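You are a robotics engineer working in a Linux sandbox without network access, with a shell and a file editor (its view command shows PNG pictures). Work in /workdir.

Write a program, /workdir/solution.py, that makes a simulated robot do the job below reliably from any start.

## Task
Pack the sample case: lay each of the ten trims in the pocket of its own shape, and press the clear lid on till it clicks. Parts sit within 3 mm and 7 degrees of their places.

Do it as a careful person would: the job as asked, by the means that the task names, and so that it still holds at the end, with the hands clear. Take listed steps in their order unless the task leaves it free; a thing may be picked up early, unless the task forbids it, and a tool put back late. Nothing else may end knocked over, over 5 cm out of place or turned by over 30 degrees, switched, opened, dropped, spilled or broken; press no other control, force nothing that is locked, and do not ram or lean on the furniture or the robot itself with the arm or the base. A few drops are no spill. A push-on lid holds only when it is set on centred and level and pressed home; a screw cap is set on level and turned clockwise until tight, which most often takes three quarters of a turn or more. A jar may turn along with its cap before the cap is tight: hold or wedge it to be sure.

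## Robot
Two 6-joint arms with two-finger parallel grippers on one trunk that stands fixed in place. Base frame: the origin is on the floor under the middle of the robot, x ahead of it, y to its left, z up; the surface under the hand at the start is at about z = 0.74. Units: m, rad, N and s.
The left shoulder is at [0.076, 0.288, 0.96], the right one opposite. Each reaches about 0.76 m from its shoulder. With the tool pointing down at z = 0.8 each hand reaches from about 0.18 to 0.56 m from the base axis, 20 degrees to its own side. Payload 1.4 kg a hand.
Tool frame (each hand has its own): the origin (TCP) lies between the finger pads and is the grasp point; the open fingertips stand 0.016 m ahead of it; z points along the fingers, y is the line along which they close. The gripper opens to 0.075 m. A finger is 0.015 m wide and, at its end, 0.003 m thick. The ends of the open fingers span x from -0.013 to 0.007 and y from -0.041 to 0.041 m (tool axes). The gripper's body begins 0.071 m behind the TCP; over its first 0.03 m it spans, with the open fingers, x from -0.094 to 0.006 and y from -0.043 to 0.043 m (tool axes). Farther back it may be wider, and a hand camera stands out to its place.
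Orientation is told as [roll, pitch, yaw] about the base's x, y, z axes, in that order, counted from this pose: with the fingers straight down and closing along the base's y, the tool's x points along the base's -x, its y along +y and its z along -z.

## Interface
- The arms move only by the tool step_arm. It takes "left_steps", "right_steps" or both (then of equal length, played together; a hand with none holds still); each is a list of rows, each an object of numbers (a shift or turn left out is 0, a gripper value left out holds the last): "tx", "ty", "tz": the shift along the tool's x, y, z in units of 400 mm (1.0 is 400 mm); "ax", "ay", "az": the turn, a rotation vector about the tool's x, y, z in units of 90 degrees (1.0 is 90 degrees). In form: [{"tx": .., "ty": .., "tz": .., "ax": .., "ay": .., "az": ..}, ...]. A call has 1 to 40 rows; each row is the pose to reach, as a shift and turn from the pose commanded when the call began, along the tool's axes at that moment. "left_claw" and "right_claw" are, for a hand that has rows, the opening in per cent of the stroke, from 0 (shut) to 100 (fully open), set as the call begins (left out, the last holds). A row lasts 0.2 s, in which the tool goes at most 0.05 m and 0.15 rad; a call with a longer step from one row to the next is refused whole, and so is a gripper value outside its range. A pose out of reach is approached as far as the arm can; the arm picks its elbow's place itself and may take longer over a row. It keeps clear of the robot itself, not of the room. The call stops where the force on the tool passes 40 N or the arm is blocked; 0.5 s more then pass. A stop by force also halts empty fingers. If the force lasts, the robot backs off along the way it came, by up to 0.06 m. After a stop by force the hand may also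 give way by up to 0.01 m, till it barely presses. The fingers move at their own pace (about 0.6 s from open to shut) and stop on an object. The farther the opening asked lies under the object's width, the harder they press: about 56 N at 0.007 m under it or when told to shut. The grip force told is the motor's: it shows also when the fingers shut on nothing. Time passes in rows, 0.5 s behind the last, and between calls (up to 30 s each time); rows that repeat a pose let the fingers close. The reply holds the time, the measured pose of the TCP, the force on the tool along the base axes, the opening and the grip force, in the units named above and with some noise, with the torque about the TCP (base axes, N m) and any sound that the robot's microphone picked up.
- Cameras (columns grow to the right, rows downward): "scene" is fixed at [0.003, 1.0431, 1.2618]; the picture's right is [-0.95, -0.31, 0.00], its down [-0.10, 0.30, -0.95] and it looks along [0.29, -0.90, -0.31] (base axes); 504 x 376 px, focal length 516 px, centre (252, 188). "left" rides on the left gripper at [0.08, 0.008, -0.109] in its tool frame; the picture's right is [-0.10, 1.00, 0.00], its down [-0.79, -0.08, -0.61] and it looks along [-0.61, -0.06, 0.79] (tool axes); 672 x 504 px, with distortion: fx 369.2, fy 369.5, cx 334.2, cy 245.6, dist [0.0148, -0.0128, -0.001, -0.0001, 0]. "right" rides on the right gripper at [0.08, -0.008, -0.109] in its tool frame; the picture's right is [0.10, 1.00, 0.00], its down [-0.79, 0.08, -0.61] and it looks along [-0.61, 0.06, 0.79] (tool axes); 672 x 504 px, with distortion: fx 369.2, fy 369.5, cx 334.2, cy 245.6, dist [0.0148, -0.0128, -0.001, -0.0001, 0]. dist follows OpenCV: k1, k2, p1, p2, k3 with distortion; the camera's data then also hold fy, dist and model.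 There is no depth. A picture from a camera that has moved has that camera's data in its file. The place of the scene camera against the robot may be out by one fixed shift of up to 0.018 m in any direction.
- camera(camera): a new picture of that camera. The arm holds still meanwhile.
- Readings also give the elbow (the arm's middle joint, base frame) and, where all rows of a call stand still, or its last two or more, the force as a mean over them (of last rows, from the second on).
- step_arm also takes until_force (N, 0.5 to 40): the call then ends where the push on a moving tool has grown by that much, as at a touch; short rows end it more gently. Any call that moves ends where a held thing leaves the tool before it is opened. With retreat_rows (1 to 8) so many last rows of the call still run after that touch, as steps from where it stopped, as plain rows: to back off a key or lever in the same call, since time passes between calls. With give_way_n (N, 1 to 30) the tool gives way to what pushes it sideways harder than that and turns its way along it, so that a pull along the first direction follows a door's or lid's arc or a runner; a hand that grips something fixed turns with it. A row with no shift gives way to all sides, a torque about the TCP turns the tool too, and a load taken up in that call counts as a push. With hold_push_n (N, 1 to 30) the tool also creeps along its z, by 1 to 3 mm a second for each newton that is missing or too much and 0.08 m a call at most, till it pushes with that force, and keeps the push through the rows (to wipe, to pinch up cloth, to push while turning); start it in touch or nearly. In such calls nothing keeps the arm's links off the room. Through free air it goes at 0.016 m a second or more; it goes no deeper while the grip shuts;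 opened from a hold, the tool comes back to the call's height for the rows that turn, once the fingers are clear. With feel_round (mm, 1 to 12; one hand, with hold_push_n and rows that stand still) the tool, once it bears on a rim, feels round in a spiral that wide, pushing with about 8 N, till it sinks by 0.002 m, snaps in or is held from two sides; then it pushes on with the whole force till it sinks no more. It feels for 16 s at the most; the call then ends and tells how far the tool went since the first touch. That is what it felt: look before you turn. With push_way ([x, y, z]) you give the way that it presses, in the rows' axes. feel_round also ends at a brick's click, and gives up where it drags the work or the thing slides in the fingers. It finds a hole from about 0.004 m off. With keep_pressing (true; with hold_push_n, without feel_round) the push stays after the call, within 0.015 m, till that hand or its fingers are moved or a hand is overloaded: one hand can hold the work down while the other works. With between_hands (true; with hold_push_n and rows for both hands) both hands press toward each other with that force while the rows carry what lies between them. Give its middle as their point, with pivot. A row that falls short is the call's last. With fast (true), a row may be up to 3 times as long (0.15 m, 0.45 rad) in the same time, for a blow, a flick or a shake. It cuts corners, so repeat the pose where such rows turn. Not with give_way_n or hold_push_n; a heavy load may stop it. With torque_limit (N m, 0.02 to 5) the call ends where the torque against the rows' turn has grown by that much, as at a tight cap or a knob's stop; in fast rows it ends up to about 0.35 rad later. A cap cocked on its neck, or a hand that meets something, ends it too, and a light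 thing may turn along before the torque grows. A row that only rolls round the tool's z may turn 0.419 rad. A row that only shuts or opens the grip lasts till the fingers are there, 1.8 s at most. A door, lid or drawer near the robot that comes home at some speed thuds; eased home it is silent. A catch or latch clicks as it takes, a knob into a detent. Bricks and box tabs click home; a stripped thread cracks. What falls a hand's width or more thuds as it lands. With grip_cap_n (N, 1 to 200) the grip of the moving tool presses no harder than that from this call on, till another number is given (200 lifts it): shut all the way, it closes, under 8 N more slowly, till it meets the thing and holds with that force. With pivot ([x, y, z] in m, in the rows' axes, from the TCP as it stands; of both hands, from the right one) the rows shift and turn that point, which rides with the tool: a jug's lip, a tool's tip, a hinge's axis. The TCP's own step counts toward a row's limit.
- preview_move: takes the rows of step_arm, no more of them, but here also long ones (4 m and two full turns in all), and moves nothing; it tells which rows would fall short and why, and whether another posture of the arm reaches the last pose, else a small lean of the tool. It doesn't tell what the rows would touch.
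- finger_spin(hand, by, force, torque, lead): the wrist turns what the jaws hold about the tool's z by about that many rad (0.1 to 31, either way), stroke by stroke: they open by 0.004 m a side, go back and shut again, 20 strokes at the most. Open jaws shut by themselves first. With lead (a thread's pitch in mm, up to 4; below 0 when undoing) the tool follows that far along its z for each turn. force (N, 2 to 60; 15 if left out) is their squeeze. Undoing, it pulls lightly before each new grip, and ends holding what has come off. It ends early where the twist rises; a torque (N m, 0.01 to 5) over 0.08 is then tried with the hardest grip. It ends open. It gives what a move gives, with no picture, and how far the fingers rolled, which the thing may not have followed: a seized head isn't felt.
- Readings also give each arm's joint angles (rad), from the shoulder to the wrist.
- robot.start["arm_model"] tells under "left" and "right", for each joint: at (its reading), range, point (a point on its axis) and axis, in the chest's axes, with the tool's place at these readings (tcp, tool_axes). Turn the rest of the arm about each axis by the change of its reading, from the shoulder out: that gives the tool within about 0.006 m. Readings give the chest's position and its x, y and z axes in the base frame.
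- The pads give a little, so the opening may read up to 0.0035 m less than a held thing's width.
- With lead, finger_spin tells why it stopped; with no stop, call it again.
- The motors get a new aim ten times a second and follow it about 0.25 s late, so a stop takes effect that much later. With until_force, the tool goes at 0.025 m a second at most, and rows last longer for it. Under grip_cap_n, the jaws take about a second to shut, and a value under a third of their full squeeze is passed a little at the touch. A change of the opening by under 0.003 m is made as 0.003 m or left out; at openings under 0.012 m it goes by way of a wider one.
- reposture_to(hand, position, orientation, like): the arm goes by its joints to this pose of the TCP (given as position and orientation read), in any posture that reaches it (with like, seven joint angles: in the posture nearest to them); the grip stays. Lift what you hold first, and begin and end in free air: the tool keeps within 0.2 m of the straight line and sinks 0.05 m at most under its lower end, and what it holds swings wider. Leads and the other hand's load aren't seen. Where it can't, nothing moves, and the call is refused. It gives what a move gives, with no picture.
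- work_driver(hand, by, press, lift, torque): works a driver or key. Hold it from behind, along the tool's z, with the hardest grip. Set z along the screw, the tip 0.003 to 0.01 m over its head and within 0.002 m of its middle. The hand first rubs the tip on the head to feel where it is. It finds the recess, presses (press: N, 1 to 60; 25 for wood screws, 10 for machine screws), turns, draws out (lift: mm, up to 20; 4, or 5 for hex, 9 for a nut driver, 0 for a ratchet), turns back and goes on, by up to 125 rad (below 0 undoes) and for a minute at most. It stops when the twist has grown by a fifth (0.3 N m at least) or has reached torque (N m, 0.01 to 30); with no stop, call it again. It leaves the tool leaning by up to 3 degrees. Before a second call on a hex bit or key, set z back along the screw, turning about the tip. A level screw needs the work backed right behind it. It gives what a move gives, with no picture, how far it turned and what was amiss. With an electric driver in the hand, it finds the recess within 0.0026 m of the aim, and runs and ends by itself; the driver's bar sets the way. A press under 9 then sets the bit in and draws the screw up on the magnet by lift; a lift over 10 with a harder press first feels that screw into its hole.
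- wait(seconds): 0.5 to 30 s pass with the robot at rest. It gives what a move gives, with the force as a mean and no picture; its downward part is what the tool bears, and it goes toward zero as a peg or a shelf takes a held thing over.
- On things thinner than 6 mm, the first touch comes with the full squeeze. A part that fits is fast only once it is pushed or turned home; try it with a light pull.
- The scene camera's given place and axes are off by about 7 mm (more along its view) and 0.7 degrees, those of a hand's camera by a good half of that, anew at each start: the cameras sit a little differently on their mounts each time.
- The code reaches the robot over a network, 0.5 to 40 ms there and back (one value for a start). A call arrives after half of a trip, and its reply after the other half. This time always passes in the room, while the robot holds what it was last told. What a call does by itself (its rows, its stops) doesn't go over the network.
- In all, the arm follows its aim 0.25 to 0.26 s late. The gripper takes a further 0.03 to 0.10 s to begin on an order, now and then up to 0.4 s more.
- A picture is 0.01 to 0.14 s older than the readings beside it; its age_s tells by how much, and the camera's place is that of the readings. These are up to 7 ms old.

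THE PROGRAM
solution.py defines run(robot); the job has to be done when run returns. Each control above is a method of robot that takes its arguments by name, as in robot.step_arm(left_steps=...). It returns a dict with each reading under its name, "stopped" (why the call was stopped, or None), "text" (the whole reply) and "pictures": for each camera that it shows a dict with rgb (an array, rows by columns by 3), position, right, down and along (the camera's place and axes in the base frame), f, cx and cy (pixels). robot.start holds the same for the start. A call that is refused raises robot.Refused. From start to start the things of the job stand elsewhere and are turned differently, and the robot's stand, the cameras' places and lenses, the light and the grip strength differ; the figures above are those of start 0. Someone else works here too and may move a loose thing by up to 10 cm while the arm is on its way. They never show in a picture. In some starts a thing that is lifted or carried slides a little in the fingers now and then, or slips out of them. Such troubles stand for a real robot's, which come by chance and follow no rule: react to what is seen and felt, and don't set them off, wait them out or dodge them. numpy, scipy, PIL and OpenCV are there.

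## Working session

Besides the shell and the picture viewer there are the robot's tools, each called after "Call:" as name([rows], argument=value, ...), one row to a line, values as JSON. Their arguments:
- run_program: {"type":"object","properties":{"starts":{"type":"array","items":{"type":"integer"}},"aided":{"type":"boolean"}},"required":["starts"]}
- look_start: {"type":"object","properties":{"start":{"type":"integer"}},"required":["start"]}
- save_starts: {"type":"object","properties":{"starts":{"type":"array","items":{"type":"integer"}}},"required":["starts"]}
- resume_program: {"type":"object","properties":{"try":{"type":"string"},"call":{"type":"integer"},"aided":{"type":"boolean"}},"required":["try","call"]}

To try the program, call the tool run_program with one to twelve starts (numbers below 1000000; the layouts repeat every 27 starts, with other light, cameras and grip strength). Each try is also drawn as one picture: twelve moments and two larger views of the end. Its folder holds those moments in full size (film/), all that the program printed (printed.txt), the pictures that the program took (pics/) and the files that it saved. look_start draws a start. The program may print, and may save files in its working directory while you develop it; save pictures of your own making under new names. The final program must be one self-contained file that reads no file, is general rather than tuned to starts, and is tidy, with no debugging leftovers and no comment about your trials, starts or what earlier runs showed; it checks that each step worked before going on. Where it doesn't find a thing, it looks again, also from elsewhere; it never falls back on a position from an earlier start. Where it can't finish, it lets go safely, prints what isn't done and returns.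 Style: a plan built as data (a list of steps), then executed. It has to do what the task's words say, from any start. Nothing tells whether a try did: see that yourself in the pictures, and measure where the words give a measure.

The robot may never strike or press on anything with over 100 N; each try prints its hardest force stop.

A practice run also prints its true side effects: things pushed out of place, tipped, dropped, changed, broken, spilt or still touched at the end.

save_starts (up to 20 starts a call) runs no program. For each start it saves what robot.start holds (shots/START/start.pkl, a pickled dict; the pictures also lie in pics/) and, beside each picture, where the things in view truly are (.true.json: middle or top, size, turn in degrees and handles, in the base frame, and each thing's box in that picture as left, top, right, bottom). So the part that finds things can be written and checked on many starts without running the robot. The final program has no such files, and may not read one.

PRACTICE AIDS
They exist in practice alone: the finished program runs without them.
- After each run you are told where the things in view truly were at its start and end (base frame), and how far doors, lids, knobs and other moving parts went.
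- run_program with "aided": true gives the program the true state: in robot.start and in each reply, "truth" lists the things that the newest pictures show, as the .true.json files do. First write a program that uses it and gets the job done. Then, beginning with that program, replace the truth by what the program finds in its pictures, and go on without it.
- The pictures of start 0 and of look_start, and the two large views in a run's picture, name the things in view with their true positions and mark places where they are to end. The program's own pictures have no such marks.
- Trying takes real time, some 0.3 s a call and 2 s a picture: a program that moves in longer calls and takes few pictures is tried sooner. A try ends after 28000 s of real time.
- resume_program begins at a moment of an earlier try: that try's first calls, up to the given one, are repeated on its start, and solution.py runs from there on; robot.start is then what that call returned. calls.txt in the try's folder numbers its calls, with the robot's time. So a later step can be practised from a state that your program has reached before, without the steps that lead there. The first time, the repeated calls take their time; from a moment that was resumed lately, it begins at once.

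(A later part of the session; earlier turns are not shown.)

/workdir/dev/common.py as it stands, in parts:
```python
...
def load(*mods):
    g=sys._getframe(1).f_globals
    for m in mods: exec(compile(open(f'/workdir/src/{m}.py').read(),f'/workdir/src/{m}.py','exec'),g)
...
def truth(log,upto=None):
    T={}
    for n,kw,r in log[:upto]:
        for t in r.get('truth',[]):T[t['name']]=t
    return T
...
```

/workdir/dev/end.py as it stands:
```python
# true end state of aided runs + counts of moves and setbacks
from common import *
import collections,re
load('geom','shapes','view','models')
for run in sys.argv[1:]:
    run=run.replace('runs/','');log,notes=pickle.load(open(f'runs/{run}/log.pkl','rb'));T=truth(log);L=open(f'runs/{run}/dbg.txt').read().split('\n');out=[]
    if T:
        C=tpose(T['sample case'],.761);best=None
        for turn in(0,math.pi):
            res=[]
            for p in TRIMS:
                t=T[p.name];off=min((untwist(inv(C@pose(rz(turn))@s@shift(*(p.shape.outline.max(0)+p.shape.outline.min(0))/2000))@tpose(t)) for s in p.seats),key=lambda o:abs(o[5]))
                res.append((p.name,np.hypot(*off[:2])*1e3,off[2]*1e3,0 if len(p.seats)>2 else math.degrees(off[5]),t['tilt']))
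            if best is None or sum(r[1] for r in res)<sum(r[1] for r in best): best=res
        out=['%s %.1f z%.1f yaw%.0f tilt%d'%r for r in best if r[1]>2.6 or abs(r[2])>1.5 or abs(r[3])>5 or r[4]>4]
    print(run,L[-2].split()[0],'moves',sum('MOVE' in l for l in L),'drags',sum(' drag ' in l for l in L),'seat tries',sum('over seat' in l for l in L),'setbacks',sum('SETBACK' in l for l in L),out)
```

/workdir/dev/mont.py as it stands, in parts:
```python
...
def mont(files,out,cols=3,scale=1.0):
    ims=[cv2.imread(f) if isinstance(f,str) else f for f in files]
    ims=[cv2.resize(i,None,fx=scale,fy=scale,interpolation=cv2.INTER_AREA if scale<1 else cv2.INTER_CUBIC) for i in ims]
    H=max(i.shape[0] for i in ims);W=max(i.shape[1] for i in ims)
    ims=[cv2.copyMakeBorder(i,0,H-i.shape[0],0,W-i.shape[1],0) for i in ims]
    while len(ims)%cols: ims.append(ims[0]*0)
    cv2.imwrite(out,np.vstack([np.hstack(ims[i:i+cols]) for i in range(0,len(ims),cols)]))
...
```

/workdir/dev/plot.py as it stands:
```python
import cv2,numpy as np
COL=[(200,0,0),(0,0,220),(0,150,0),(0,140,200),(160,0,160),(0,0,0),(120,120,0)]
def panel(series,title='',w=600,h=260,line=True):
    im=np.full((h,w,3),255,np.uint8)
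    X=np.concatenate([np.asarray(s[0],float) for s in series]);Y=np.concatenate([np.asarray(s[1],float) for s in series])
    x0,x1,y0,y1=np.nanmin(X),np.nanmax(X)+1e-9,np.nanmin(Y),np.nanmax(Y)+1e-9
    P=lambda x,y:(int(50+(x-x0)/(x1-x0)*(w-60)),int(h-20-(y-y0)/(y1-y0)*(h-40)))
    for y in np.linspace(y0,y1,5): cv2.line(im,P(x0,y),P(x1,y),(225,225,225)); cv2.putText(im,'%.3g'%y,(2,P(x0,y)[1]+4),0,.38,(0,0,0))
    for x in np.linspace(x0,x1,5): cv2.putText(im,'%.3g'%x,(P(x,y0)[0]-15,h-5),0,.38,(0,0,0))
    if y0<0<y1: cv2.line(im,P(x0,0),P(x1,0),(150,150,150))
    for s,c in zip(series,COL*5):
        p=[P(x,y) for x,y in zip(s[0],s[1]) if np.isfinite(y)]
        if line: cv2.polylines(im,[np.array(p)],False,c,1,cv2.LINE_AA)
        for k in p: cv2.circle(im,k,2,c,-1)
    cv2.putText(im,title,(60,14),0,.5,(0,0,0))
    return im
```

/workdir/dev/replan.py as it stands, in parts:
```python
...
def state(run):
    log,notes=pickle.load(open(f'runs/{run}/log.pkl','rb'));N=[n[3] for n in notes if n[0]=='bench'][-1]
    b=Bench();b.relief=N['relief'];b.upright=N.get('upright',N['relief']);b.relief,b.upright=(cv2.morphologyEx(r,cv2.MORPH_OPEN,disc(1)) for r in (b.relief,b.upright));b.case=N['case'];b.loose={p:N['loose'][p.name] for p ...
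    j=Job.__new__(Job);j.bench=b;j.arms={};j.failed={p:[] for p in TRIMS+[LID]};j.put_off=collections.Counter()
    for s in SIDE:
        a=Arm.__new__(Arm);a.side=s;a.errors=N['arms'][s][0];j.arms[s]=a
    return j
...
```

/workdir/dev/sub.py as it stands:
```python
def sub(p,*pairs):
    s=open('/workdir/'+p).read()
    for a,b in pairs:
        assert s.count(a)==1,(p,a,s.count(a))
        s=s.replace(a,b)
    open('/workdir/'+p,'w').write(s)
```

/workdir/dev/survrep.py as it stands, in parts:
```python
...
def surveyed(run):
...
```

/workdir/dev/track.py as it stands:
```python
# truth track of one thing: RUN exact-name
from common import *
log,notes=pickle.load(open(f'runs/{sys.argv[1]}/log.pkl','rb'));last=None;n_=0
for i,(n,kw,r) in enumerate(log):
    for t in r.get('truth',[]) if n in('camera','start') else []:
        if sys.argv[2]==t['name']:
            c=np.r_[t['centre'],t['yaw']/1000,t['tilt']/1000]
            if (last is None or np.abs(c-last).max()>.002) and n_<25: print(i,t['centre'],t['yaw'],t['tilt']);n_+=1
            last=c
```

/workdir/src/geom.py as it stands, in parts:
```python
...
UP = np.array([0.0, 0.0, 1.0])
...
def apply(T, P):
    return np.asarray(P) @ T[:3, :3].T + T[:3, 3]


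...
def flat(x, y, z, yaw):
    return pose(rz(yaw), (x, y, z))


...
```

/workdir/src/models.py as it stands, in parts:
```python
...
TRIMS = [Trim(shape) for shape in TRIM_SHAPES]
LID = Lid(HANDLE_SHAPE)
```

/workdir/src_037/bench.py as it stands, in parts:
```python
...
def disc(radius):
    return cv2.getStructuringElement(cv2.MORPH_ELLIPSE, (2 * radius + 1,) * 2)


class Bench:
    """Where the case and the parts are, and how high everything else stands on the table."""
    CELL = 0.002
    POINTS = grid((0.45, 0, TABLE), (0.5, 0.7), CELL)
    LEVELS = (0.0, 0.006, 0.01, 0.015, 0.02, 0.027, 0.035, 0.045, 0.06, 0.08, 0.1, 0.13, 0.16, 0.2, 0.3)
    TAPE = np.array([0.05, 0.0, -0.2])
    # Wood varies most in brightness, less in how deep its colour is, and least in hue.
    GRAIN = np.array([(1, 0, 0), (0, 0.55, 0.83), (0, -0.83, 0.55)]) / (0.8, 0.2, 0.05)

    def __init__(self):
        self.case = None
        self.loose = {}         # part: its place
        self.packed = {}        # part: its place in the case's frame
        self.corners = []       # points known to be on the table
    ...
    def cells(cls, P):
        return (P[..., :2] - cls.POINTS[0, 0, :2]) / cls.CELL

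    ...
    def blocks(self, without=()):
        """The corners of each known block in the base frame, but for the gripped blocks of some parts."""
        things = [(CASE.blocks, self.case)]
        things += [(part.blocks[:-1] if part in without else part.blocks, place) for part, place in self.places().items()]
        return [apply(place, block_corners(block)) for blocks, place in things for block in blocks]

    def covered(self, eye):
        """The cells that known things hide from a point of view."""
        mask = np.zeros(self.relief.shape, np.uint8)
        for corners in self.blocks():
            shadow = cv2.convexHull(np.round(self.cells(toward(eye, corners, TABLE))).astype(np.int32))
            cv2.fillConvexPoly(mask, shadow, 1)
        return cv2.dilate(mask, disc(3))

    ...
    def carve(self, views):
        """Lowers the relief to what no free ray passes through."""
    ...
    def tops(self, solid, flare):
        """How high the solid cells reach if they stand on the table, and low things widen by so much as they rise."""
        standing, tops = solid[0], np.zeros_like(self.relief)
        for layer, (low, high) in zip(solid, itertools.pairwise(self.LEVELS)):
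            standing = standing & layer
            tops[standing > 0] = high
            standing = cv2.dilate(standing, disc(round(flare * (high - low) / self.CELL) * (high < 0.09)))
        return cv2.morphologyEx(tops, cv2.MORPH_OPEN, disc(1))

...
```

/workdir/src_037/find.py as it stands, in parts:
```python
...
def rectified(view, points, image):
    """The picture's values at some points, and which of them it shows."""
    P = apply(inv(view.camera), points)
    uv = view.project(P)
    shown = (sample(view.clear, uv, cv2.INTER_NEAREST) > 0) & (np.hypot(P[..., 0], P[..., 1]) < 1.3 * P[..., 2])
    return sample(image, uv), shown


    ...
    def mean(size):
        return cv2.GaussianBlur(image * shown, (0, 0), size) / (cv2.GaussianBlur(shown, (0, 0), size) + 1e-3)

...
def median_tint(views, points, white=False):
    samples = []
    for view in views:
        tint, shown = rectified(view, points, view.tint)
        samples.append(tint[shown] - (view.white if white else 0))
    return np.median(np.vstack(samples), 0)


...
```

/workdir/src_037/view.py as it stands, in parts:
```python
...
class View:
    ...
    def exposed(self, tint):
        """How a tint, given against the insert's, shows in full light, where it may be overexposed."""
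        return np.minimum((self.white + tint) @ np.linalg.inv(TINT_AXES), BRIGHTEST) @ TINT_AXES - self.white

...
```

```bash
cd /workdir && export PYTHONPATH=$PYTHONPATH:dev; cp -r src src_038; python dev/end.py runs/038_start*; python dev/track.py 038_start146 "button holder"; python dev/track.py 038_start146 "blue toggle button"; python dev/track.py 038_start146 "sample case lid";  grep -n "MOVE\|HEARD\|SETBACK\|FAILED" runs/038_start146/dbg.txt | cut -c1-130 | tail -32
```

```text
038_start109 943s moves 16 drags 1 seat tries 15 setbacks 1 []
038_start112 876s moves 18 drags 3 seat tries 11 setbacks 0 []
038_start114 847s moves 15 drags 0 seat tries 12 setbacks 0 []
038_start121 956s moves 18 drags 2 seat tries 14 setbacks 0 []
038_start123 1536s moves 31 drags 16 seat tries 21 setbacks 8 []
038_start131 844s moves 16 drags 1 seat tries 12 setbacks 3 []
038_start146 1078s moves 19 drags 3 seat tries 12 setbacks 1 []
038_start173 1176s moves 22 drags 5 seat tries 15 setbacks 2 ['triangle ring 2.8 z0.0 yaw0 tilt0']
038_start200 1250s moves 23 drags 5 seat tries 13 setbacks 3 []
12 [0.4, 0.325, 0.745] -90.0 0
595 [0.384, 0.335, 0.745] -99.0 0
702 [0.378, 0.338, 0.745] -101.0 0
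12 [0.424, 0.301, 0.759] -90.0 0
581 [0.403, 0.308, 0.759] -99.0 0
702 [0.391, 0.313, 0.756] -111.0 90
0 [0.588, -0.014, 0.764] -87.0 0
570 [0.656, 0.146, 0.814] -19.0 5
581 [0.641, -0.038, 0.826] -29.0 2
590 [0.646, -0.041, 0.764] -28.0 0
693 [0.506, 0.203, 0.808] -22.0 4
702 [0.52, 0.203, 0.769] -23.0 2
728 [0.413, 0.003, 0.825] -88.0 3
731 [0.416, -0.006, 0.796] -89.0 0
734 [0.418, -0.008, 0.778] -89.0 0
751 [0.419, -0.008, 0.776] -89.0 0
16:111s c91 p26 MOVE half-round ring left 0 90 firm direct 0.0036
34:174s c123 p32 MOVE triangle ring right 0 90 firm direct 0.0025
52:216s c156 p38 MOVE wedge cord lock right 10 90 firm direct 0.1602
69:248s c184 p44 MOVE oval cord lock left 0 90 firm direct 0.0001
95:302s c223 p52 MOVE round ring right -12 0 firm direct 0.3338
113:368s c258 p58 MOVE strap buckle left 0 0 firm direct 0.268
131:418s c291 p64 MOVE strap hook right 28 90 firm direct 1.1292
149:461s c322 p70 MOVE ladder lock right 51 98 loose relay 7.5971
160:493s c348 p74 MOVE ladder lock right 0 0 firm direct 2.192
177:527s c376 p80 MOVE strap slider left 46 drag 3.5919
185:564s c398 p83 MOVE strap slider left 46 drag 3.105
192:588s c417 p86 MOVE strap slider left 40 drag 2.5489
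199:611s c436 p89 MOVE strap slider left 41 0 firm relay 5.0547
211:656s c468 p93 MOVE strap slider right 0 90 firm direct 0.0007
229:697s c499 p99 FAILED lay the bell cord end in its pocket the bell cord end cannot be reached yet
247:750s c527 p105 FAILED press the lid on not every trim is in its pocket
250:788s c553 p112 MOVE lid left 60 90 firm rake 3.0345
264:873s c595 p118 MOVE bell cord end left 35 0 firm relay 4.1913
275:910s c623 p122 MOVE bell cord end right 0 0 firm direct 0
309:986s c676 p133 MOVE lid left 51 90 firm relay 5.1571
319:1027s c702 p137 SETBACK the lid is not where it was
320:1027s c702 p137 FAILED press the lid on the lid is not where it was
322:1039s c711 p140 MOVE lid left 10 90 firm direct 0.1344
340:1078s c744 p145 HEARD snap
```

```bash
cd /workdir && export PYTHONPATH=$PYTHONPATH:dev && cat dev/rel3.py; python dev/rel3.py 038_start146 038_start173; python - <<'E'
import sys
sys.path.insert(0,'dev')
from common import *
log,notes=pickle.load(open('runs/038_start146/log.pkl','rb'))
def show(c0,c1):
  for i in range(c0,c1):
    n,kw,rep=log[i]
    if n!='step_arm': continue
    s=''
    for x in rep.get('truth',[]):
        if x['name'] in('bell cord end','sample case lid','button holder','blue toggle button'): s+=' %s %s %s %s'%(x['name'][:6],x['centre'],x['yaw'],x['tilt'])
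    print(i,len(kw.get('left_steps',[])),rep.get('left_position'),s)
show(566,590);show(686,702)
print([ (x['name'],x['size']) for x in log[12][2]['truth'] if 'button' in x['name']])
E
```

```text
import sys
runs=sys.argv[1:];sys.argv=[sys.argv[0],'src']
exec(open('dev/replan.py').read())
ims=[]
for run in runs:
    b,arms=state(run);im=cv2.applyColorMap((np.clip(b.upright/.1,0,1)**.5*255).astype(np.uint8),cv2.COLORMAP_JET)
    for c in b.blocks():cv2.polylines(im,[cv2.convexHull(np.round(b.cells(c)).astype(np.int32))],True,(255,255,255))
    for y in(.3,-.3):cv2.circle(im,tuple(b.cells(np.array([.06,y])).astype(int).tolist()),int(.78/.002),(200,200,200))
    ims.append(im[::-1][50:-50,90:].copy())
mont(ims,'out/m.png',3,.8)
567 4 [0.5741, -0.0108, 0.8389]  bell c [0.754, 0.084, 0.747] 64.0 0 sample [0.574, -0.01, 0.817] -87.0 4 blue t [0.424, 0.301, 0.759] -90.0 0
569 19 [0.6567, 0.1455, 0.8365]  bell c [0.754, 0.084, 0.747] 64.0 0 sample [0.656, 0.146, 0.814] -19.0 5 blue t [0.424, 0.301, 0.759] -90.0 0 button [0.4, 0.325, 0.745] -90.0 0
572 27 [0.6598, 0.1482, 0.7958]  bell c [0.754, 0.084, 0.747] 64.0 0 sample [0.661, 0.152, 0.775] -17.0 2 blue t [0.424, 0.301, 0.759] -90.0 0 button [0.4, 0.325, 0.745] -90.0 0
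574 27 [0.664, 0.1475, 0.7845]  bell c [0.742, 0.09, 0.747] 73.0 0 sample [0.666, 0.151, 0.764] -17.0 0 blue t [0.424, 0.301, 0.759] -90.0 0 button [0.4, 0.325, 0.745] -90.0 0
576 34 [0.5319, 0.1899, 0.7838]  bell c [0.632, 0.123, 0.747] 73.0 0 sample [0.533, 0.19, 0.764] -17.0 0 blue t [0.407, 0.308, 0.759] -98.0 0 button [0.387, 0.334, 0.745] -97.0 0
578 5 [0.525, 0.1914, 0.8535]  bell c [0.628, 0.124, 0.747] 73.0 0 sample [0.525, 0.192, 0.833] -17.0 2 blue t [0.403, 0.308, 0.759] -99.0 0 button [0.384, 0.335, 0.745] -99.0 0
580 16 [0.6389, -0.0419, 0.8494]  bell c [0.628, 0.124, 0.747] 73.0 0 sample [0.641, -0.038, 0.826] -29.0 2 blue t [0.403, 0.308, 0.759] -99.0 0
583 22 [0.64, -0.0445, 0.7903]  bell c [0.628, 0.124, 0.747] 73.0 0 sample [0.643, -0.039, 0.767] -28.0 1 blue t [0.403, 0.308, 0.759] -99.0 0
585 22 [0.6426, -0.0466, 0.7868]  bell c [0.628, 0.124, 0.747] 73.0 0 sample [0.646, -0.041, 0.764] -28.0 0 blue t [0.403, 0.308, 0.759] -99.0 0
587 1 [0.6462, -0.0487, 0.7923]  bell c [0.628, 0.124, 0.747] 73.0 0 sample [0.646, -0.041, 0.764] -28.0 0 blue t [0.403, 0.308, 0.759] -99.0 0
589 4 [0.6476, -0.0473, 0.8367]  bell c [0.628, 0.124, 0.747] 73.0 0 sample [0.646, -0.041, 0.764] -28.0 0 blue t [0.403, 0.308, 0.759] -99.0 0
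686 1 [0.6394, -0.0456, 0.788]  bell c [0.388, -0.109, 0.763] -89.0 0 sample [0.646, -0.042, 0.764] -28.0 0 blue t [0.403, 0.308, 0.759] -99.0 0
688 5 [0.6345, -0.041, 0.7965]  bell c [0.388, -0.109, 0.763] -89.0 0 sample [0.639, -0.038, 0.769] -28.0 2 blue t [0.403, 0.308, 0.759] -99.0 0
690 4 [0.6289, -0.0367, 0.8406]  bell c [0.388, -0.109, 0.763] -89.0 0 sample [0.632, -0.034, 0.813] -28.0 5 blue t [0.403, 0.308, 0.759] -99.0 0
692 16 [0.5039, 0.2038, 0.8305]  bell c [0.388, -0.109, 0.763] -89.0 0 sample [0.506, 0.203, 0.808] -22.0 4 blue t [0.403, 0.308, 0.759] -99.0 0 button [0.384, 0.335, 0.745] -99.0 0
695 22 [0.5051, 0.2018, 0.7907]  bell c [0.388, -0.109, 0.763] -89.0 0 sample [0.509, 0.203, 0.77] -23.0 2 blue t [0.397, 0.31, 0.757] -113.0 85 button [0.378, 0.339, 0.745] -102.0 0
697 22 [0.5149, 0.2014, 0.7886]  bell c [0.388, -0.109, 0.763] -89.0 0 sample [0.519, 0.203, 0.769] -22.0 2 blue t [0.391, 0.313, 0.756] -111.0 90 button [0.378, 0.338, 0.745] -101.0 0
699 1 [0.5157, 0.2026, 0.7897]  bell c [0.388, -0.109, 0.763] -89.0 0 sample [0.52, 0.203, 0.769] -23.0 2 blue t [0.391, 0.313, 0.756] -111.0 90 button [0.378, 0.338, 0.745] -101.0 0
701 5 [0.5159, 0.202, 0.8377]  bell c [0.388, -0.109, 0.763] -89.0 0 sample [0.52, 0.203, 0.769] -23.0 2 blue t [0.391, 0.313, 0.756] -111.0 90 button [0.378, 0.338, 0.745] -101.0 0
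[('yellow toggle button', [0.023, 0.016, 0.028]), ('blue toggle button', [0.023, 0.016, 0.028]), ('green toggle button', [0.023, 0.016, 0.028]), ('button holder', [0.092, 0.092, 0.01])]Traceback (most recent call last):
  File "/workdir/dev/rel3.py", line 3, in <module>
    exec(open('dev/replan.py').read())
    ~~~~^^^^^^^^^^^^^^^^^^^^^^^^^^^^^^
  File "<string>", line 32, in <module>
  File "<string>", line 6, in state
FileNotFoundError: [Errno 2] No such file or directory: 'runs/src/log.pkl'
```

View /workdir/out/m.png

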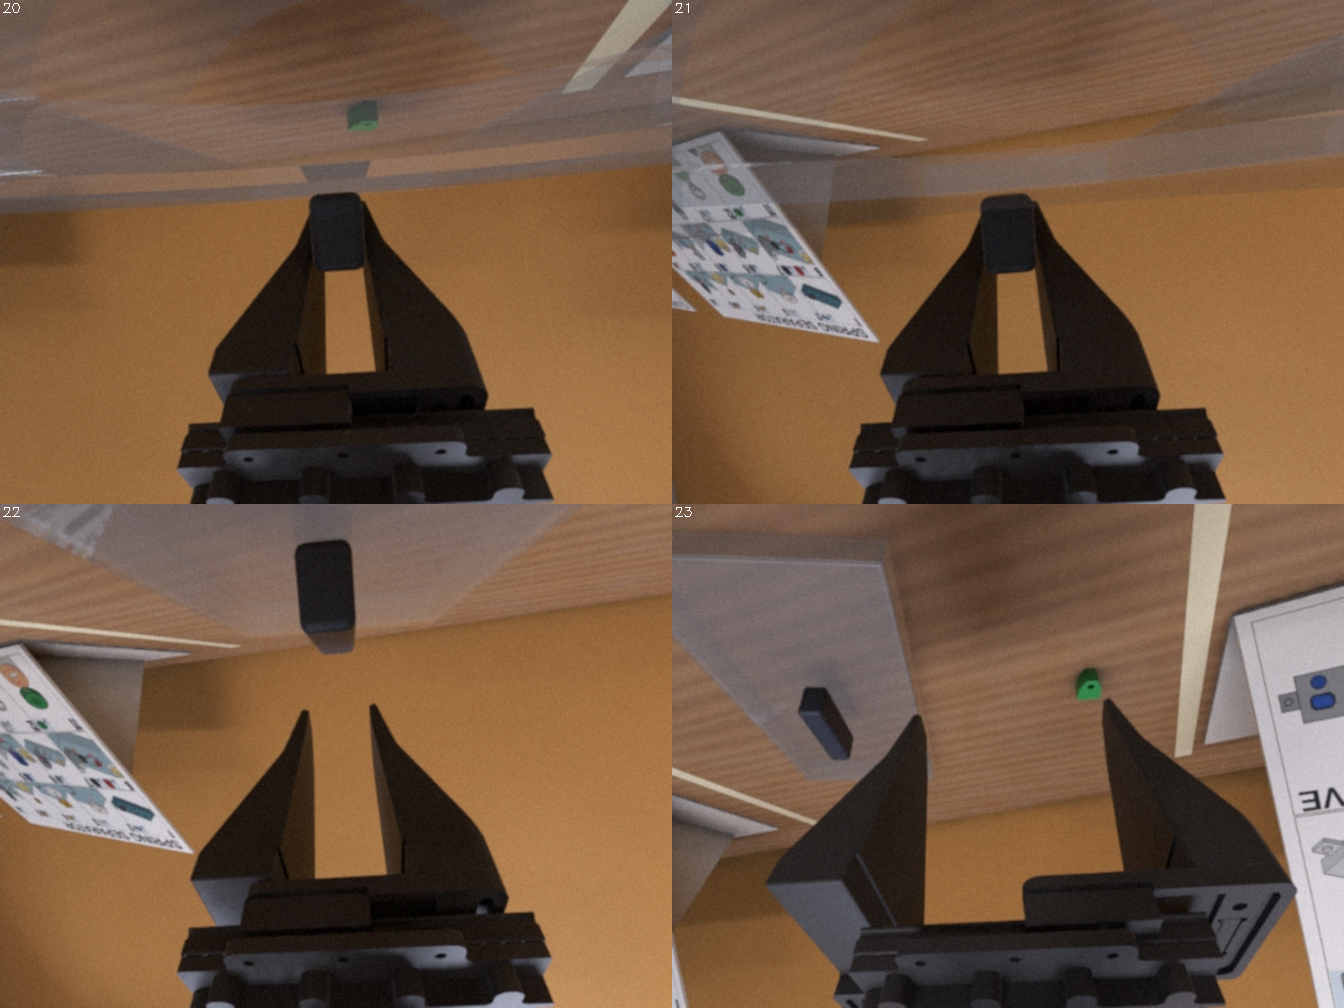

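```bash
cd /workdir && export PYTHONPATH=$PYTHONPATH:dev && cat > dev/rel3.py <<'E'
from replan import *
ims=[]
for run in sys.argv[1:]:
    b=state(run).bench;im=cv2.applyColorMap((np.clip(b.relief/.1,0,1)**.5*255).astype(np.uint8),cv2.COLORMAP_JET)
    for c in b.blocks():cv2.polylines(im,[cv2.convexHull(np.round(b.cells(c)).astype(np.int32))],True,(255,255,255))
    log=pickle.load(open(f'runs/{run}/log.pkl','rb'))[0]
    for n,t in truth(log,85).items():
        if 'sample' not in n and n not in [p.name for p in TRIMS] and 'size' in t and 'centre' in t:
            c=apply(flat(*t['centre'],np.radians(t['yaw'])),np.array([(1,1,0),(-1,1,0),(-1,-1,0),(1,-1,0)])*t['size']/2)
            cv2.polylines(im,[np.round(b.cells(c)).astype(np.int32)],True,(255,0,255))
    ims.append(im[::-1][50:-50,90:].copy())
mont(ims,'out/m.png',3,1.2 if len(ims)<4 else .8)
E
python dev/rel3.py 038_start146 038_start173 038_start200 && echo ok
```

```text
ok
```

View /workdir/out/m.png

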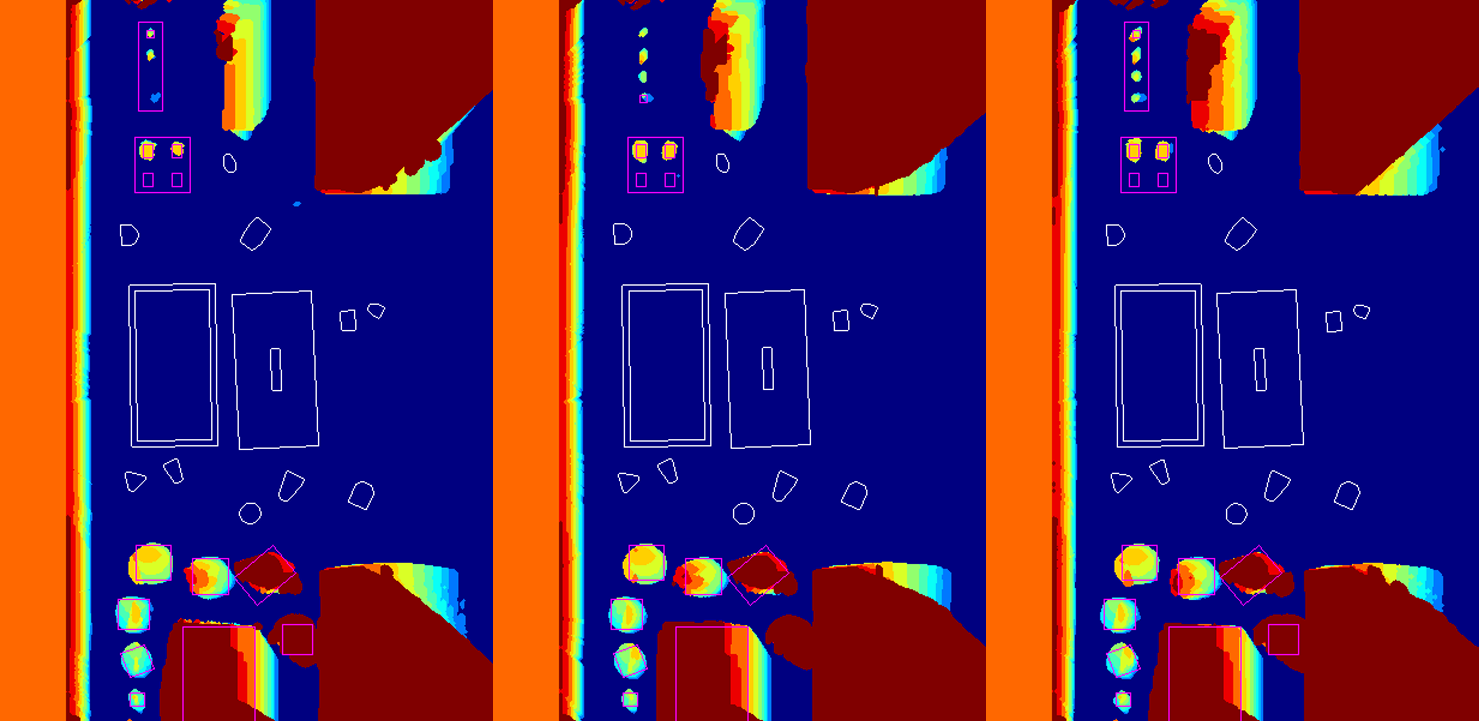

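```bash
cd /workdir && export PYTHONPATH=$PYTHONPATH:dev && cat dev/survrep.py; cat dev/findall.py; ls out/sv_* | tr '\n' ' '; df -h . | tail -1
```

```text
# replays the survey of a run with the present source; gives job, views
from common import *
src=''.join(open(f'/workdir/src/{m}.py').read() for m in 'geom shapes view models find arm calib bench plan motion job'.split())
exec(compile(src,'sol','exec'))
def dbg(*a):pass
def keep(*a,**k):pass
def surveyed(run):
    f=f'/workdir/out/sv_{run}.pkl'
    if not os.path.exists(f):
        log,notes=readlog(run);N=[n for n in notes if n[0]=='bench'][-1];A=N[3]['arms'];views=[]
        mounts={s:inv(read_pose(log[0][2],s))@camera_pose(log[0][2]['pictures'][s]) for s in SIDE};last=log[0][2]
        for i,(n,kw,r) in enumerate(log[:N[1]+1]):
            if 'left_joint angles' in r: last=r
            if n=='camera':
                s=kw['camera'];p=r['pictures'][s];q=joints_from_reading(s,last[s+'_joint angles'])
                views.append((p,true_tool(Posture(s,q,q*0,camera_pose(p)@inv(mounts[s])),A[s][0])@A[s][1],A[s][1],A[s][2],last[s+'_width']))
        T={}
        for n,kw,r in log[:N[1]+1]:
            for t in r.get('truth',[]):T[t['name']]=t
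        pickle.dump((views,N[3]['case'],N[3]['loose'],T),open(f,'wb'))
    V,case,loose,T=pickle.load(open(f,'rb'));views=[]
    for p,cam,eye,white,width in V:
        v=View(p);v.camera,v.white,v.width=cam,white,width;hide_hand(v,eye,width);views.append(v)
    P=apply(case,grid((0,0,0),(.12,.06),.01).reshape(-1,3))
    for w in {tuple(v.white) for v in views}:
        vs=[v for v in views if tuple(v.white)==w];new=insert_tint([v for v in vs if rectified(v,P,v.clear)[1].mean()>.6][-4:],case)
        for v in vs:v.white=new
    return views,case,loose,T
# finder on the surveys of runs: weakest parts and errors
from survrep import *
import survrep
for run in sys.argv[1:]:
    views,case,loose,T=surveyed(run);j=Job.__new__(Job);j.bench=Bench();j.bench.case=case;out=[]
    best=collections.defaultdict(list) if 0 else {}
    real=survrep.search_part
    def spy(view,part,top,sigma):
        f=real(view,part,top,sigma);t=T.get('sample case lid' if part is LID else part.name)
        s=f.score*min(1,f.cover/(.5 if part is LID else .85));ok=t is not None and np.linalg.norm(f.place[:2,3]-t['centre'][:2])<.008
        best.setdefault((part.name,ok),[]).append(s);return f
    survrep.search_part=spy;t0=time.time();j.find(TRIMS+[LID],views);survrep.search_part=real
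    for p in TRIMS+[LID]:
        t=T.get('sample case lid' if p is LID else p.name);g=sorted(best.get((p.name,True),[0]))[::-1];b=max(best.get((p.name,False),[0]))
        if p not in j.bench.loose: out.append('MISSED '+p.name)
        elif t and apart(nearest_turn(p,j.bench.loose[p],tpose(t)),tpose(t),.02)>.008: out.append('WRONG %s %.3f'%(p.name,apart(nearest_turn(p,j.bench.loose[p],tpose(t)),tpose(t),.02)))
        if g[0]<.88 or b>.72: out.append('%s true %.2f(%d) false %.2f'%(p.name.split()[-2:][0][:5]+p.name.split()[-1][:2],g[0],sum(x>.76 for x in g),b))
    print(run[4:],np.round(views[0].white,2),*out,'%.0fs'%(time.time()-t0),sep=' | ',flush=True)
out/sv_031_start1.pkl out/sv_031_start11.pkl out/sv_031_start24.pkl out/sv_031_start31.pkl out/sv_031_start32.pkl out/sv_031_start39.pkl out/sv_031_start42.pkl out/sv_031_start43.pkl out/sv_031_start49.pkl out/sv_033_start56.pkl out/sv_033_start64.pkl out/sv_033_start68.pkl out/sv_033_start69.pkl out/sv_033_start71.pkl out/sv_033_start72.pkl out/sv_033_start73.pkl out/sv_033_start74.pkl out/sv_033_start75.pkl out/sv_034_start54.pkl out/sv_034_start57.pkl out/sv_034_start59.pkl out/sv_034_start60.pkl out/sv_034_start61.pkl out/sv_034_start62.pkl out/sv_034_start77.pkl out/sv_034_start79.pkl out/sv_034_start80.pkl out/sv_035_start104.pkl out/sv_035_start82.pkl out/sv_035_start85.pkl out/sv_035_start87.pkl out/sv_035_start88.pkl out/sv_035_start90.pkl out/sv_035_start92.pkl out/sv_035_start93.pkl out/sv_035_start94.pkl /dev/vda        252G   10G   72G  13% /
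```

```bash
cd /workdir && export PYTHONPATH=$PYTHONPATH:dev && cat > dev/woodmap.py <<'E'
from survrep import *
ims=[]
for run in sys.argv[1:]:
    views,case,loose,T=surveyed(run);b=Bench();b.case=case;b.loose={p:loose[p.name] for p in TRIMS+[LID] if p.name in loose}
    middle = np.all(np.abs(b.POINTS[..., :2] - b.case[:2, 3] - (0.12, 0)) < 0.22, 2)
    wood = median_tint(views, b.POINTS[middle & (b.covered(10 * UP) == 0)][::9], white=True)
    S=[]
    for v in views:
        t,sh=rectified(v,b.POINTS+.01*UP,v.tint);a=(cv2.blur(t,(3,3))-v.white-wood);a[~sh]=np.nan;S.append(a[::-1][50:-50,90:400])
    M=np.nan_to_num(np.nanmedian(S,0))@b.GRAIN
    ims.append(np.hstack([np.clip(128+128*M[...,k],0,255).astype(np.uint8) for k in range(3)])[:330])
    print(run,wood)
mont([cv2.cvtColor(i,cv2.COLOR_GRAY2BGR) for i in ims],'out/m.png',2,.85)
E
python dev/woodmap.py 038_start146 038_start121 035_start90 038_start114 033_start69 034_start77 2>&1 | grep -v Warn
```

```text
  M=np.nan_to_num(np.nanmedian(S,0))@b.GRAIN
038_start146 [-0.461  0.212 -0.243]
038_start121 [-0.513  0.224 -0.237]
035_start90 [-0.483  0.2   -0.227]
038_start114 [-0.324  0.201 -0.231]
033_start69 [-0.487  0.245 -0.247]
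034_start77 [-0.473  0.23  -0.248]
```

View /workdir/out/m.png

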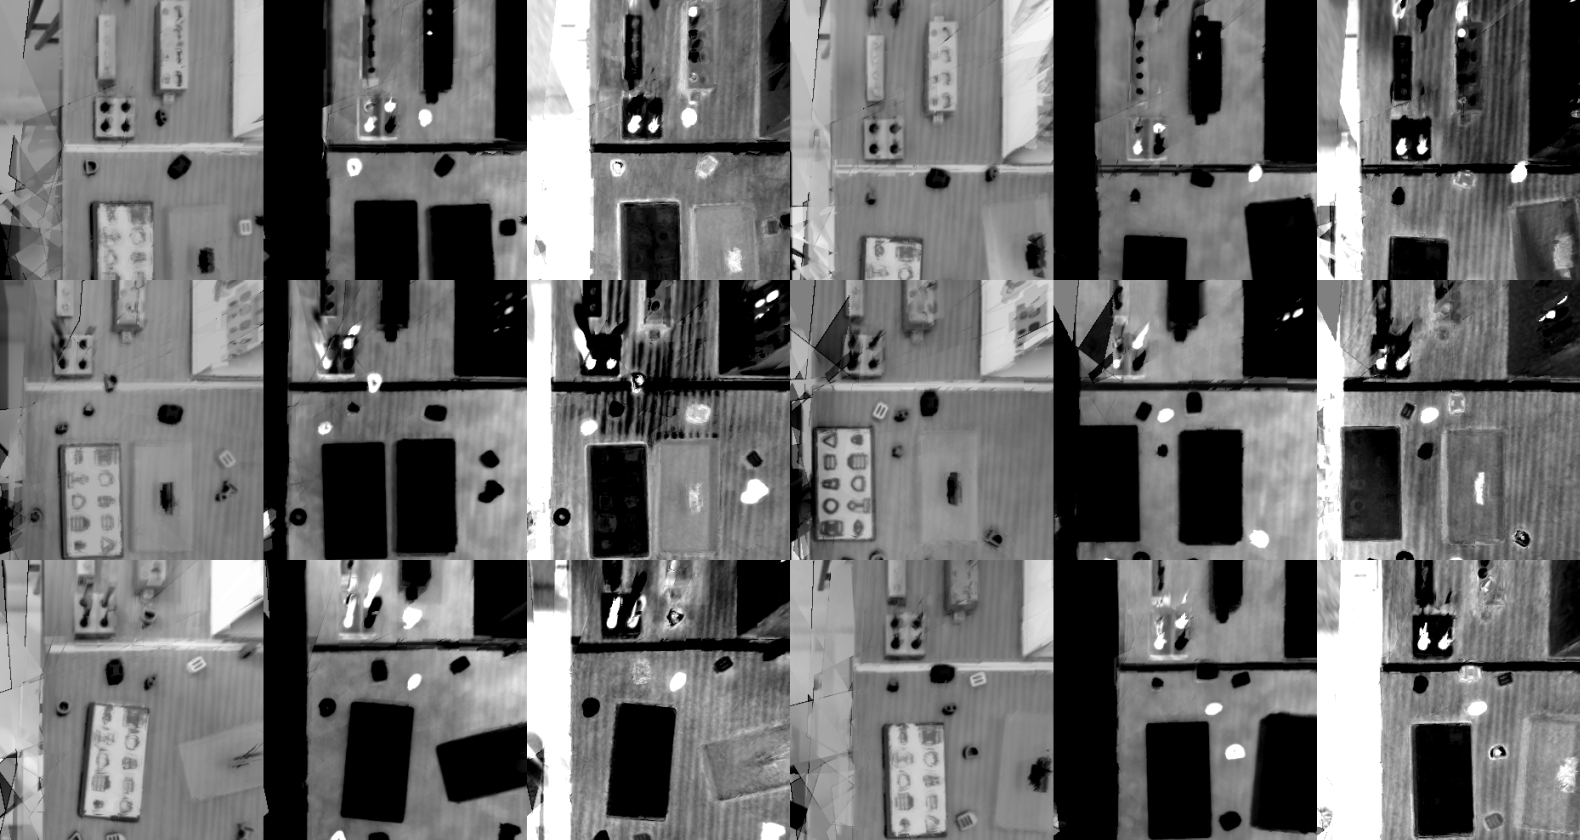

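```bash
cd /workdir && export PYTHONPATH=$PYTHONPATH:dev && cat > dev/relbench.py <<'E'
# relief against true obstacles: relbench.py [-p] RUN..
from survrep import *
show='-p' in sys.argv
ims=[];tot=[]
for run in [a for a in sys.argv[1:] if a!='-p']:
    views,case,loose,T=surveyed(run);b=Bench();b.case=case;b.loose={p:loose[p.name] for p in TRIMS+[LID] if p.name in loose}
    b.carve(views);R=b.upright;out=[];obst=np.zeros(R.shape,np.uint8)
    im=cv2.applyColorMap((np.clip(b.relief/.1,0,1)**.5*255).astype(np.uint8),cv2.COLORMAP_JET)
    for n,t in T.items():
        if 'sample' in n or n in [p.name for p in TRIMS] or 'size' not in t or 'centre' not in t: continue
        c=np.round(b.cells(apply(flat(*t['centre'],np.radians(t['yaw'])),np.array([(1,1,0),(-1,1,0),(-1,-1,0),(1,-1,0)])*t['size']/2))).astype(np.int32)
        m=cv2.fillConvexPoly(np.zeros(R.shape,np.uint8),c,1);obst|=m;cv2.polylines(im,[c],True,(255,0,255))
        if m.any() and ('holder' in n or 'toggle button' in n):
            if 'holder' in n: out.append('%s %.0f%%'%(n[:3],100*(cv2.dilate(R,disc(1))[m>0]>.005).mean()))
            else: out.append('%s%.0f'%(n[0],1e3*R[m>0].max()))
    P=b.POINTS;ys=[t['centre'][1] for n,t in T.items() if n=='button holder'][0]
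    zone=(P[...,0]>.27)&(P[...,0]<.8)&(P[...,1]<ys-.06)&(P[...,1]>ys-.57)|(P[...,0]>.45)&(P[...,0]<.58)&(abs(P[...,1]-ys+.03)<.05)
    false=(zone&(b.relief>.005)&(cv2.dilate(obst,disc(12))==0)).sum();tot.append(false)
    print(run[4:],*sorted(out),'false',false,flush=True)
    for c in b.blocks():cv2.polylines(im,[cv2.convexHull(np.round(b.cells(c)).astype(np.int32))],True,(255,255,255))
    ims.append(im[::-1][50:-50,90:].copy())
print('false total',sum(tot))
if show: mont(ims,'out/m.png',4,.85)
E
R1="038_start146 038_start121 035_start90 038_start114 033_start69 034_start77 031_start1 031_start24 033_start56 033_start64"; R2="033_start71 033_start73 034_start54 034_start59 034_start61 034_start80 035_start82 035_start85 035_start93 031_start43"; echo $R1 > out/r1; echo $R2 > out/r2; (python dev/relbench.py $R1 > out/a.txt & python dev/relbench.py $R2 > out/b.txt; wait); cat out/a.txt out/b.txt
```

```text
start146 b0 but 4% g45 r6 spr 10% y0 false 1150
start121 b45 but 36% g60 r60 spr 66% y60 false 13
start90 b60 but 57% g60 r60 y60 false 460
start114 b45 but 55% g45 r60 y45 false 458
start69 b45 but 46% g45 r45 y45 false 117
start77 b35 but 58% g45 r45 spr 46% y45 false 1172
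start1 b0 but 6% g45 r0 spr 4% y45 false 0
start24 b45 but 47% g45 r60 y45 false 127
start56 b45 but 26% g45 r35 y45 false 93
start64 b45 but 49% g45 r45 y45 false 389
false total 3979
start71 b35 but 20% g45 r6 y35 false 122
start73 b0 but 17% g45 r6 spr 22% y45 false 395
start54 b0 but 17% g60 r6 spr 29% y60 false 438
start59 b0 but 23% g60 r6 spr 34% y45 false 407
start61 b35 but 24% g45 r45 spr 20% y45 false 987
start80 b60 but 38% g60 r6 spr 43% y60 false 0
start82 b0 but 13% g45 r0 spr 18% y45 false 0
start85 b60 but 50% g45 r60 spr 41% y45 false 1375
start93 b35 but 40% g300 r45 y45 false 362
start43 b0 but 14% g45 r6 y45 false 489
false total 4575
```

```bash
cd /workdir && export PYTHONPATH=$PYTHONPATH:dev && cat > dev/tapestat.py <<'E'
from survrep import *
for run in sys.argv[1:]:
    views,case,loose,T=surveyed(run);b=Bench();b.case=case;b.loose={p:loose[p.name] for p in TRIMS+[LID] if p.name in loose}
    middle = np.all(np.abs(b.POINTS[..., :2] - b.case[:2, 3] - (0.12, 0)) < 0.22, 2)
    wood = median_tint(views, b.POINTS[middle & (b.covered(10 * UP) == 0)][::9], white=True)
    h=np.array(T['button holder']['centre']);out=[]
    plate=np.array([(x,-.04,.005) for x in np.arange(-.04,.04,.004)]+[(0,y,.005) for y in np.arange(-.04,-.01,.004)])+h
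    tape=np.array([(x,h[1]-.066,.74) for x in np.arange(.25,.7,.004)])
    ys=np.arange(-.085,-.05,.002);pr=[np.median([np.median(rectified(v,tape+(0,y+.066,0),v.tint)[0][rectified(v,tape,v.tint)[1]][:,0]) for v in views if rectified(v,tape,v.tint)[1].sum()>20]) for y in ys]
    tape[:,1]=h[1]+np.mean(ys[pr>(np.max(pr)+np.min(pr))/2])
    for P in(plate,tape,tape-(0,.02,0)):
        S=[]
        for v in views:
            t,sh=rectified(v,P,v.tint)
            if sh.sum()>10:S.append(np.median((t-v.white-wood)[sh]@b.GRAIN,0))
        out.append('%s..%s'%(np.round(np.min(S,0),1),np.round(np.max(S,0),1)))
    print(run[9:],*out,np.round((views[0].exposed(b.TAPE)-wood)@b.GRAIN,1),2*np.sum(pr>(np.max(pr)+np.min(pr))/2))
E
python dev/tapestat.py $(cat out/r1)
```

```text
146 [ 0.1 -0.5 -1.2]..[ 0.4 -0.2 -0.5] [ 0.4 -2.  -2.6]..[ 0.7 -1.1 -1.5] [-0.1 -0.1 -0.4]..[0.1 0.1 0.2] [ 0.6 -0.8 -3. ] 18
121 [ 0.1 -0.6 -1.1]..[ 0.4 -0.1 -0.8] [ 0.5 -1.1 -2.5]..[ 0.7 -0.9 -1.7] [-0.2 -0.1 -0.4]..[0.2 0.2 0.1] [ 0.7 -0.8 -3.3] 18
90 [-0.1 -1.  -3.9]..[ 0.3 -0.3 -1.8] [ 0.4 -2.2 -3. ]..[ 0.5 -1.4 -1. ] [-0.3 -0.3 -1.6]..[0.2 0.3 0.2] [ 0.4 -1.8 -2.1] 20
114 [-1.1 -1.8 -1.4]..[ 0.4 -0.  -0.1] [ 0.5 -1.1 -2.9]..[ 0.8 -0.9 -1.7] [-0.4 -0.  -0.3]..[0.2 0.4 0.2] [ 0.5 -0.7 -3. ] 18
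69 [ 0.2 -0.4 -1.4]..[ 0.4 -0.1 -0.8] [ 0.6 -1.7 -3.6]..[ 0.9 -0.8 -1.8] [-0.  -0.1 -0.3]..[0.3 0.5 0.2] [ 0.7 -0.9 -3.5] 18
77 [-0.1 -0.3 -1.3]..[ 0.3 -0.1 -0.9] [ 0.4 -1.2 -2.2]..[ 0.8 -1.  -1.5] [-0.2 -0.2 -0.1]..[0.  0.1 0.3] [ 0.7 -0.8 -3.3] 20
1 [ 0.1 -0.6 -0.9]..[ 0.4 -0.1 -0.4] [ 0.5 -1.2 -2.4]..[ 0.7 -1.  -1.7] [-0.2 -0.1 -0.1]..[0.2 0.2 0.2] [ 0.6 -0.8 -3.2] 18
24 [ 0.  -0.3 -1.6]..[ 0.3 -0.1 -0.8] [ 0.5 -1.1 -2.3]..[ 0.8 -1.  -1.9] [-0.2 -0.1 -0.2]..[0.1 0.2 0.1] [ 0.6 -0.8 -3.5] 18
56 [ 0.1 -0.4 -1.4]..[ 0.5 -0.2 -0.8] [ 0.5 -1.7 -3.6]..[ 0.7 -1.  -1.8] [-0.1 -1.6 -0.4]..[0.3 0.2 0.1] [ 0.6 -0.8 -3.7] 18
64 [ 0.2 -0.6 -1.4]..[ 0.4 -0.1 -0.9] [ 0.5 -1.  -2.2]..[ 0.7 -0.9 -2. ] [-0.2 -0.1 -0.2]..[0.1 0.2 0.4] [ 0.6 -0.7 -3.5] 20
```

```bash
cd /workdir && export PYTHONPATH=$PYTHONPATH:dev && python - <<'E'
from sub import sub
sub('src/bench.py',
('''        """How high the solid cells reach if they stand on the table, and low things widen by so much as they rise."""
''','''        """How high the solid cells reach if they stand on the table, or on a board that looks like the table,
        and if low things widen by so much as they rise."""
'''),
('''            standing = standing & layer
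''','''            standing = layer if low == self.BOARD else standing & layer
'''),
('''    TAPE = np.array''','''    BOARD = 0.015
    TAPE = np.array'''))
E
(python dev/relbench.py -p $(cat out/r1 | cut -d' ' -f1-8) > out/a.txt & python dev/relbench.py $(cat out/r2) > out/b.txt; wait); cat out/a.txt out/b.txt
```

```text
start146 b60 but 33% g45 r45 spr 20% y45 false 1150
start121 b60 but 60% g60 r60 spr 82% y60 false 105
start90 b60 but 70% g60 r60 y60 false 810
start114 b45 but 69% g60 r60 y60 false 622
start69 b45 but 63% g45 r60 y45 false 165
start77 b60 but 75% g45 r60 spr 63% y45 false 1172
start1 b45 but 30% g45 r45 spr 19% y45 false 0
start24 b60 but 60% g60 r60 y60 false 153
false total 4177
start71 b45 but 47% g45 r45 y45 false 158
start73 b45 but 43% g45 r45 spr 35% y45 false 635
start54 b60 but 37% g60 r100 spr 35% y60 false 557
start59 b45 but 42% g60 r60 spr 50% y45 false 594
start61 b45 but 44% g45 r60 spr 32% y45 false 987
start80 b60 but 57% g60 r60 spr 58% y60 false 0
start82 b45 but 38% g45 r45 spr 27% y45 false 0
start85 b60 but 64% g60 r60 spr 61% y45 false 1377
start93 b60 but 63% g300 r80 y60 false 520
start43 b45 but 42% g45 r60 y60 false 772
false total 5600
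```

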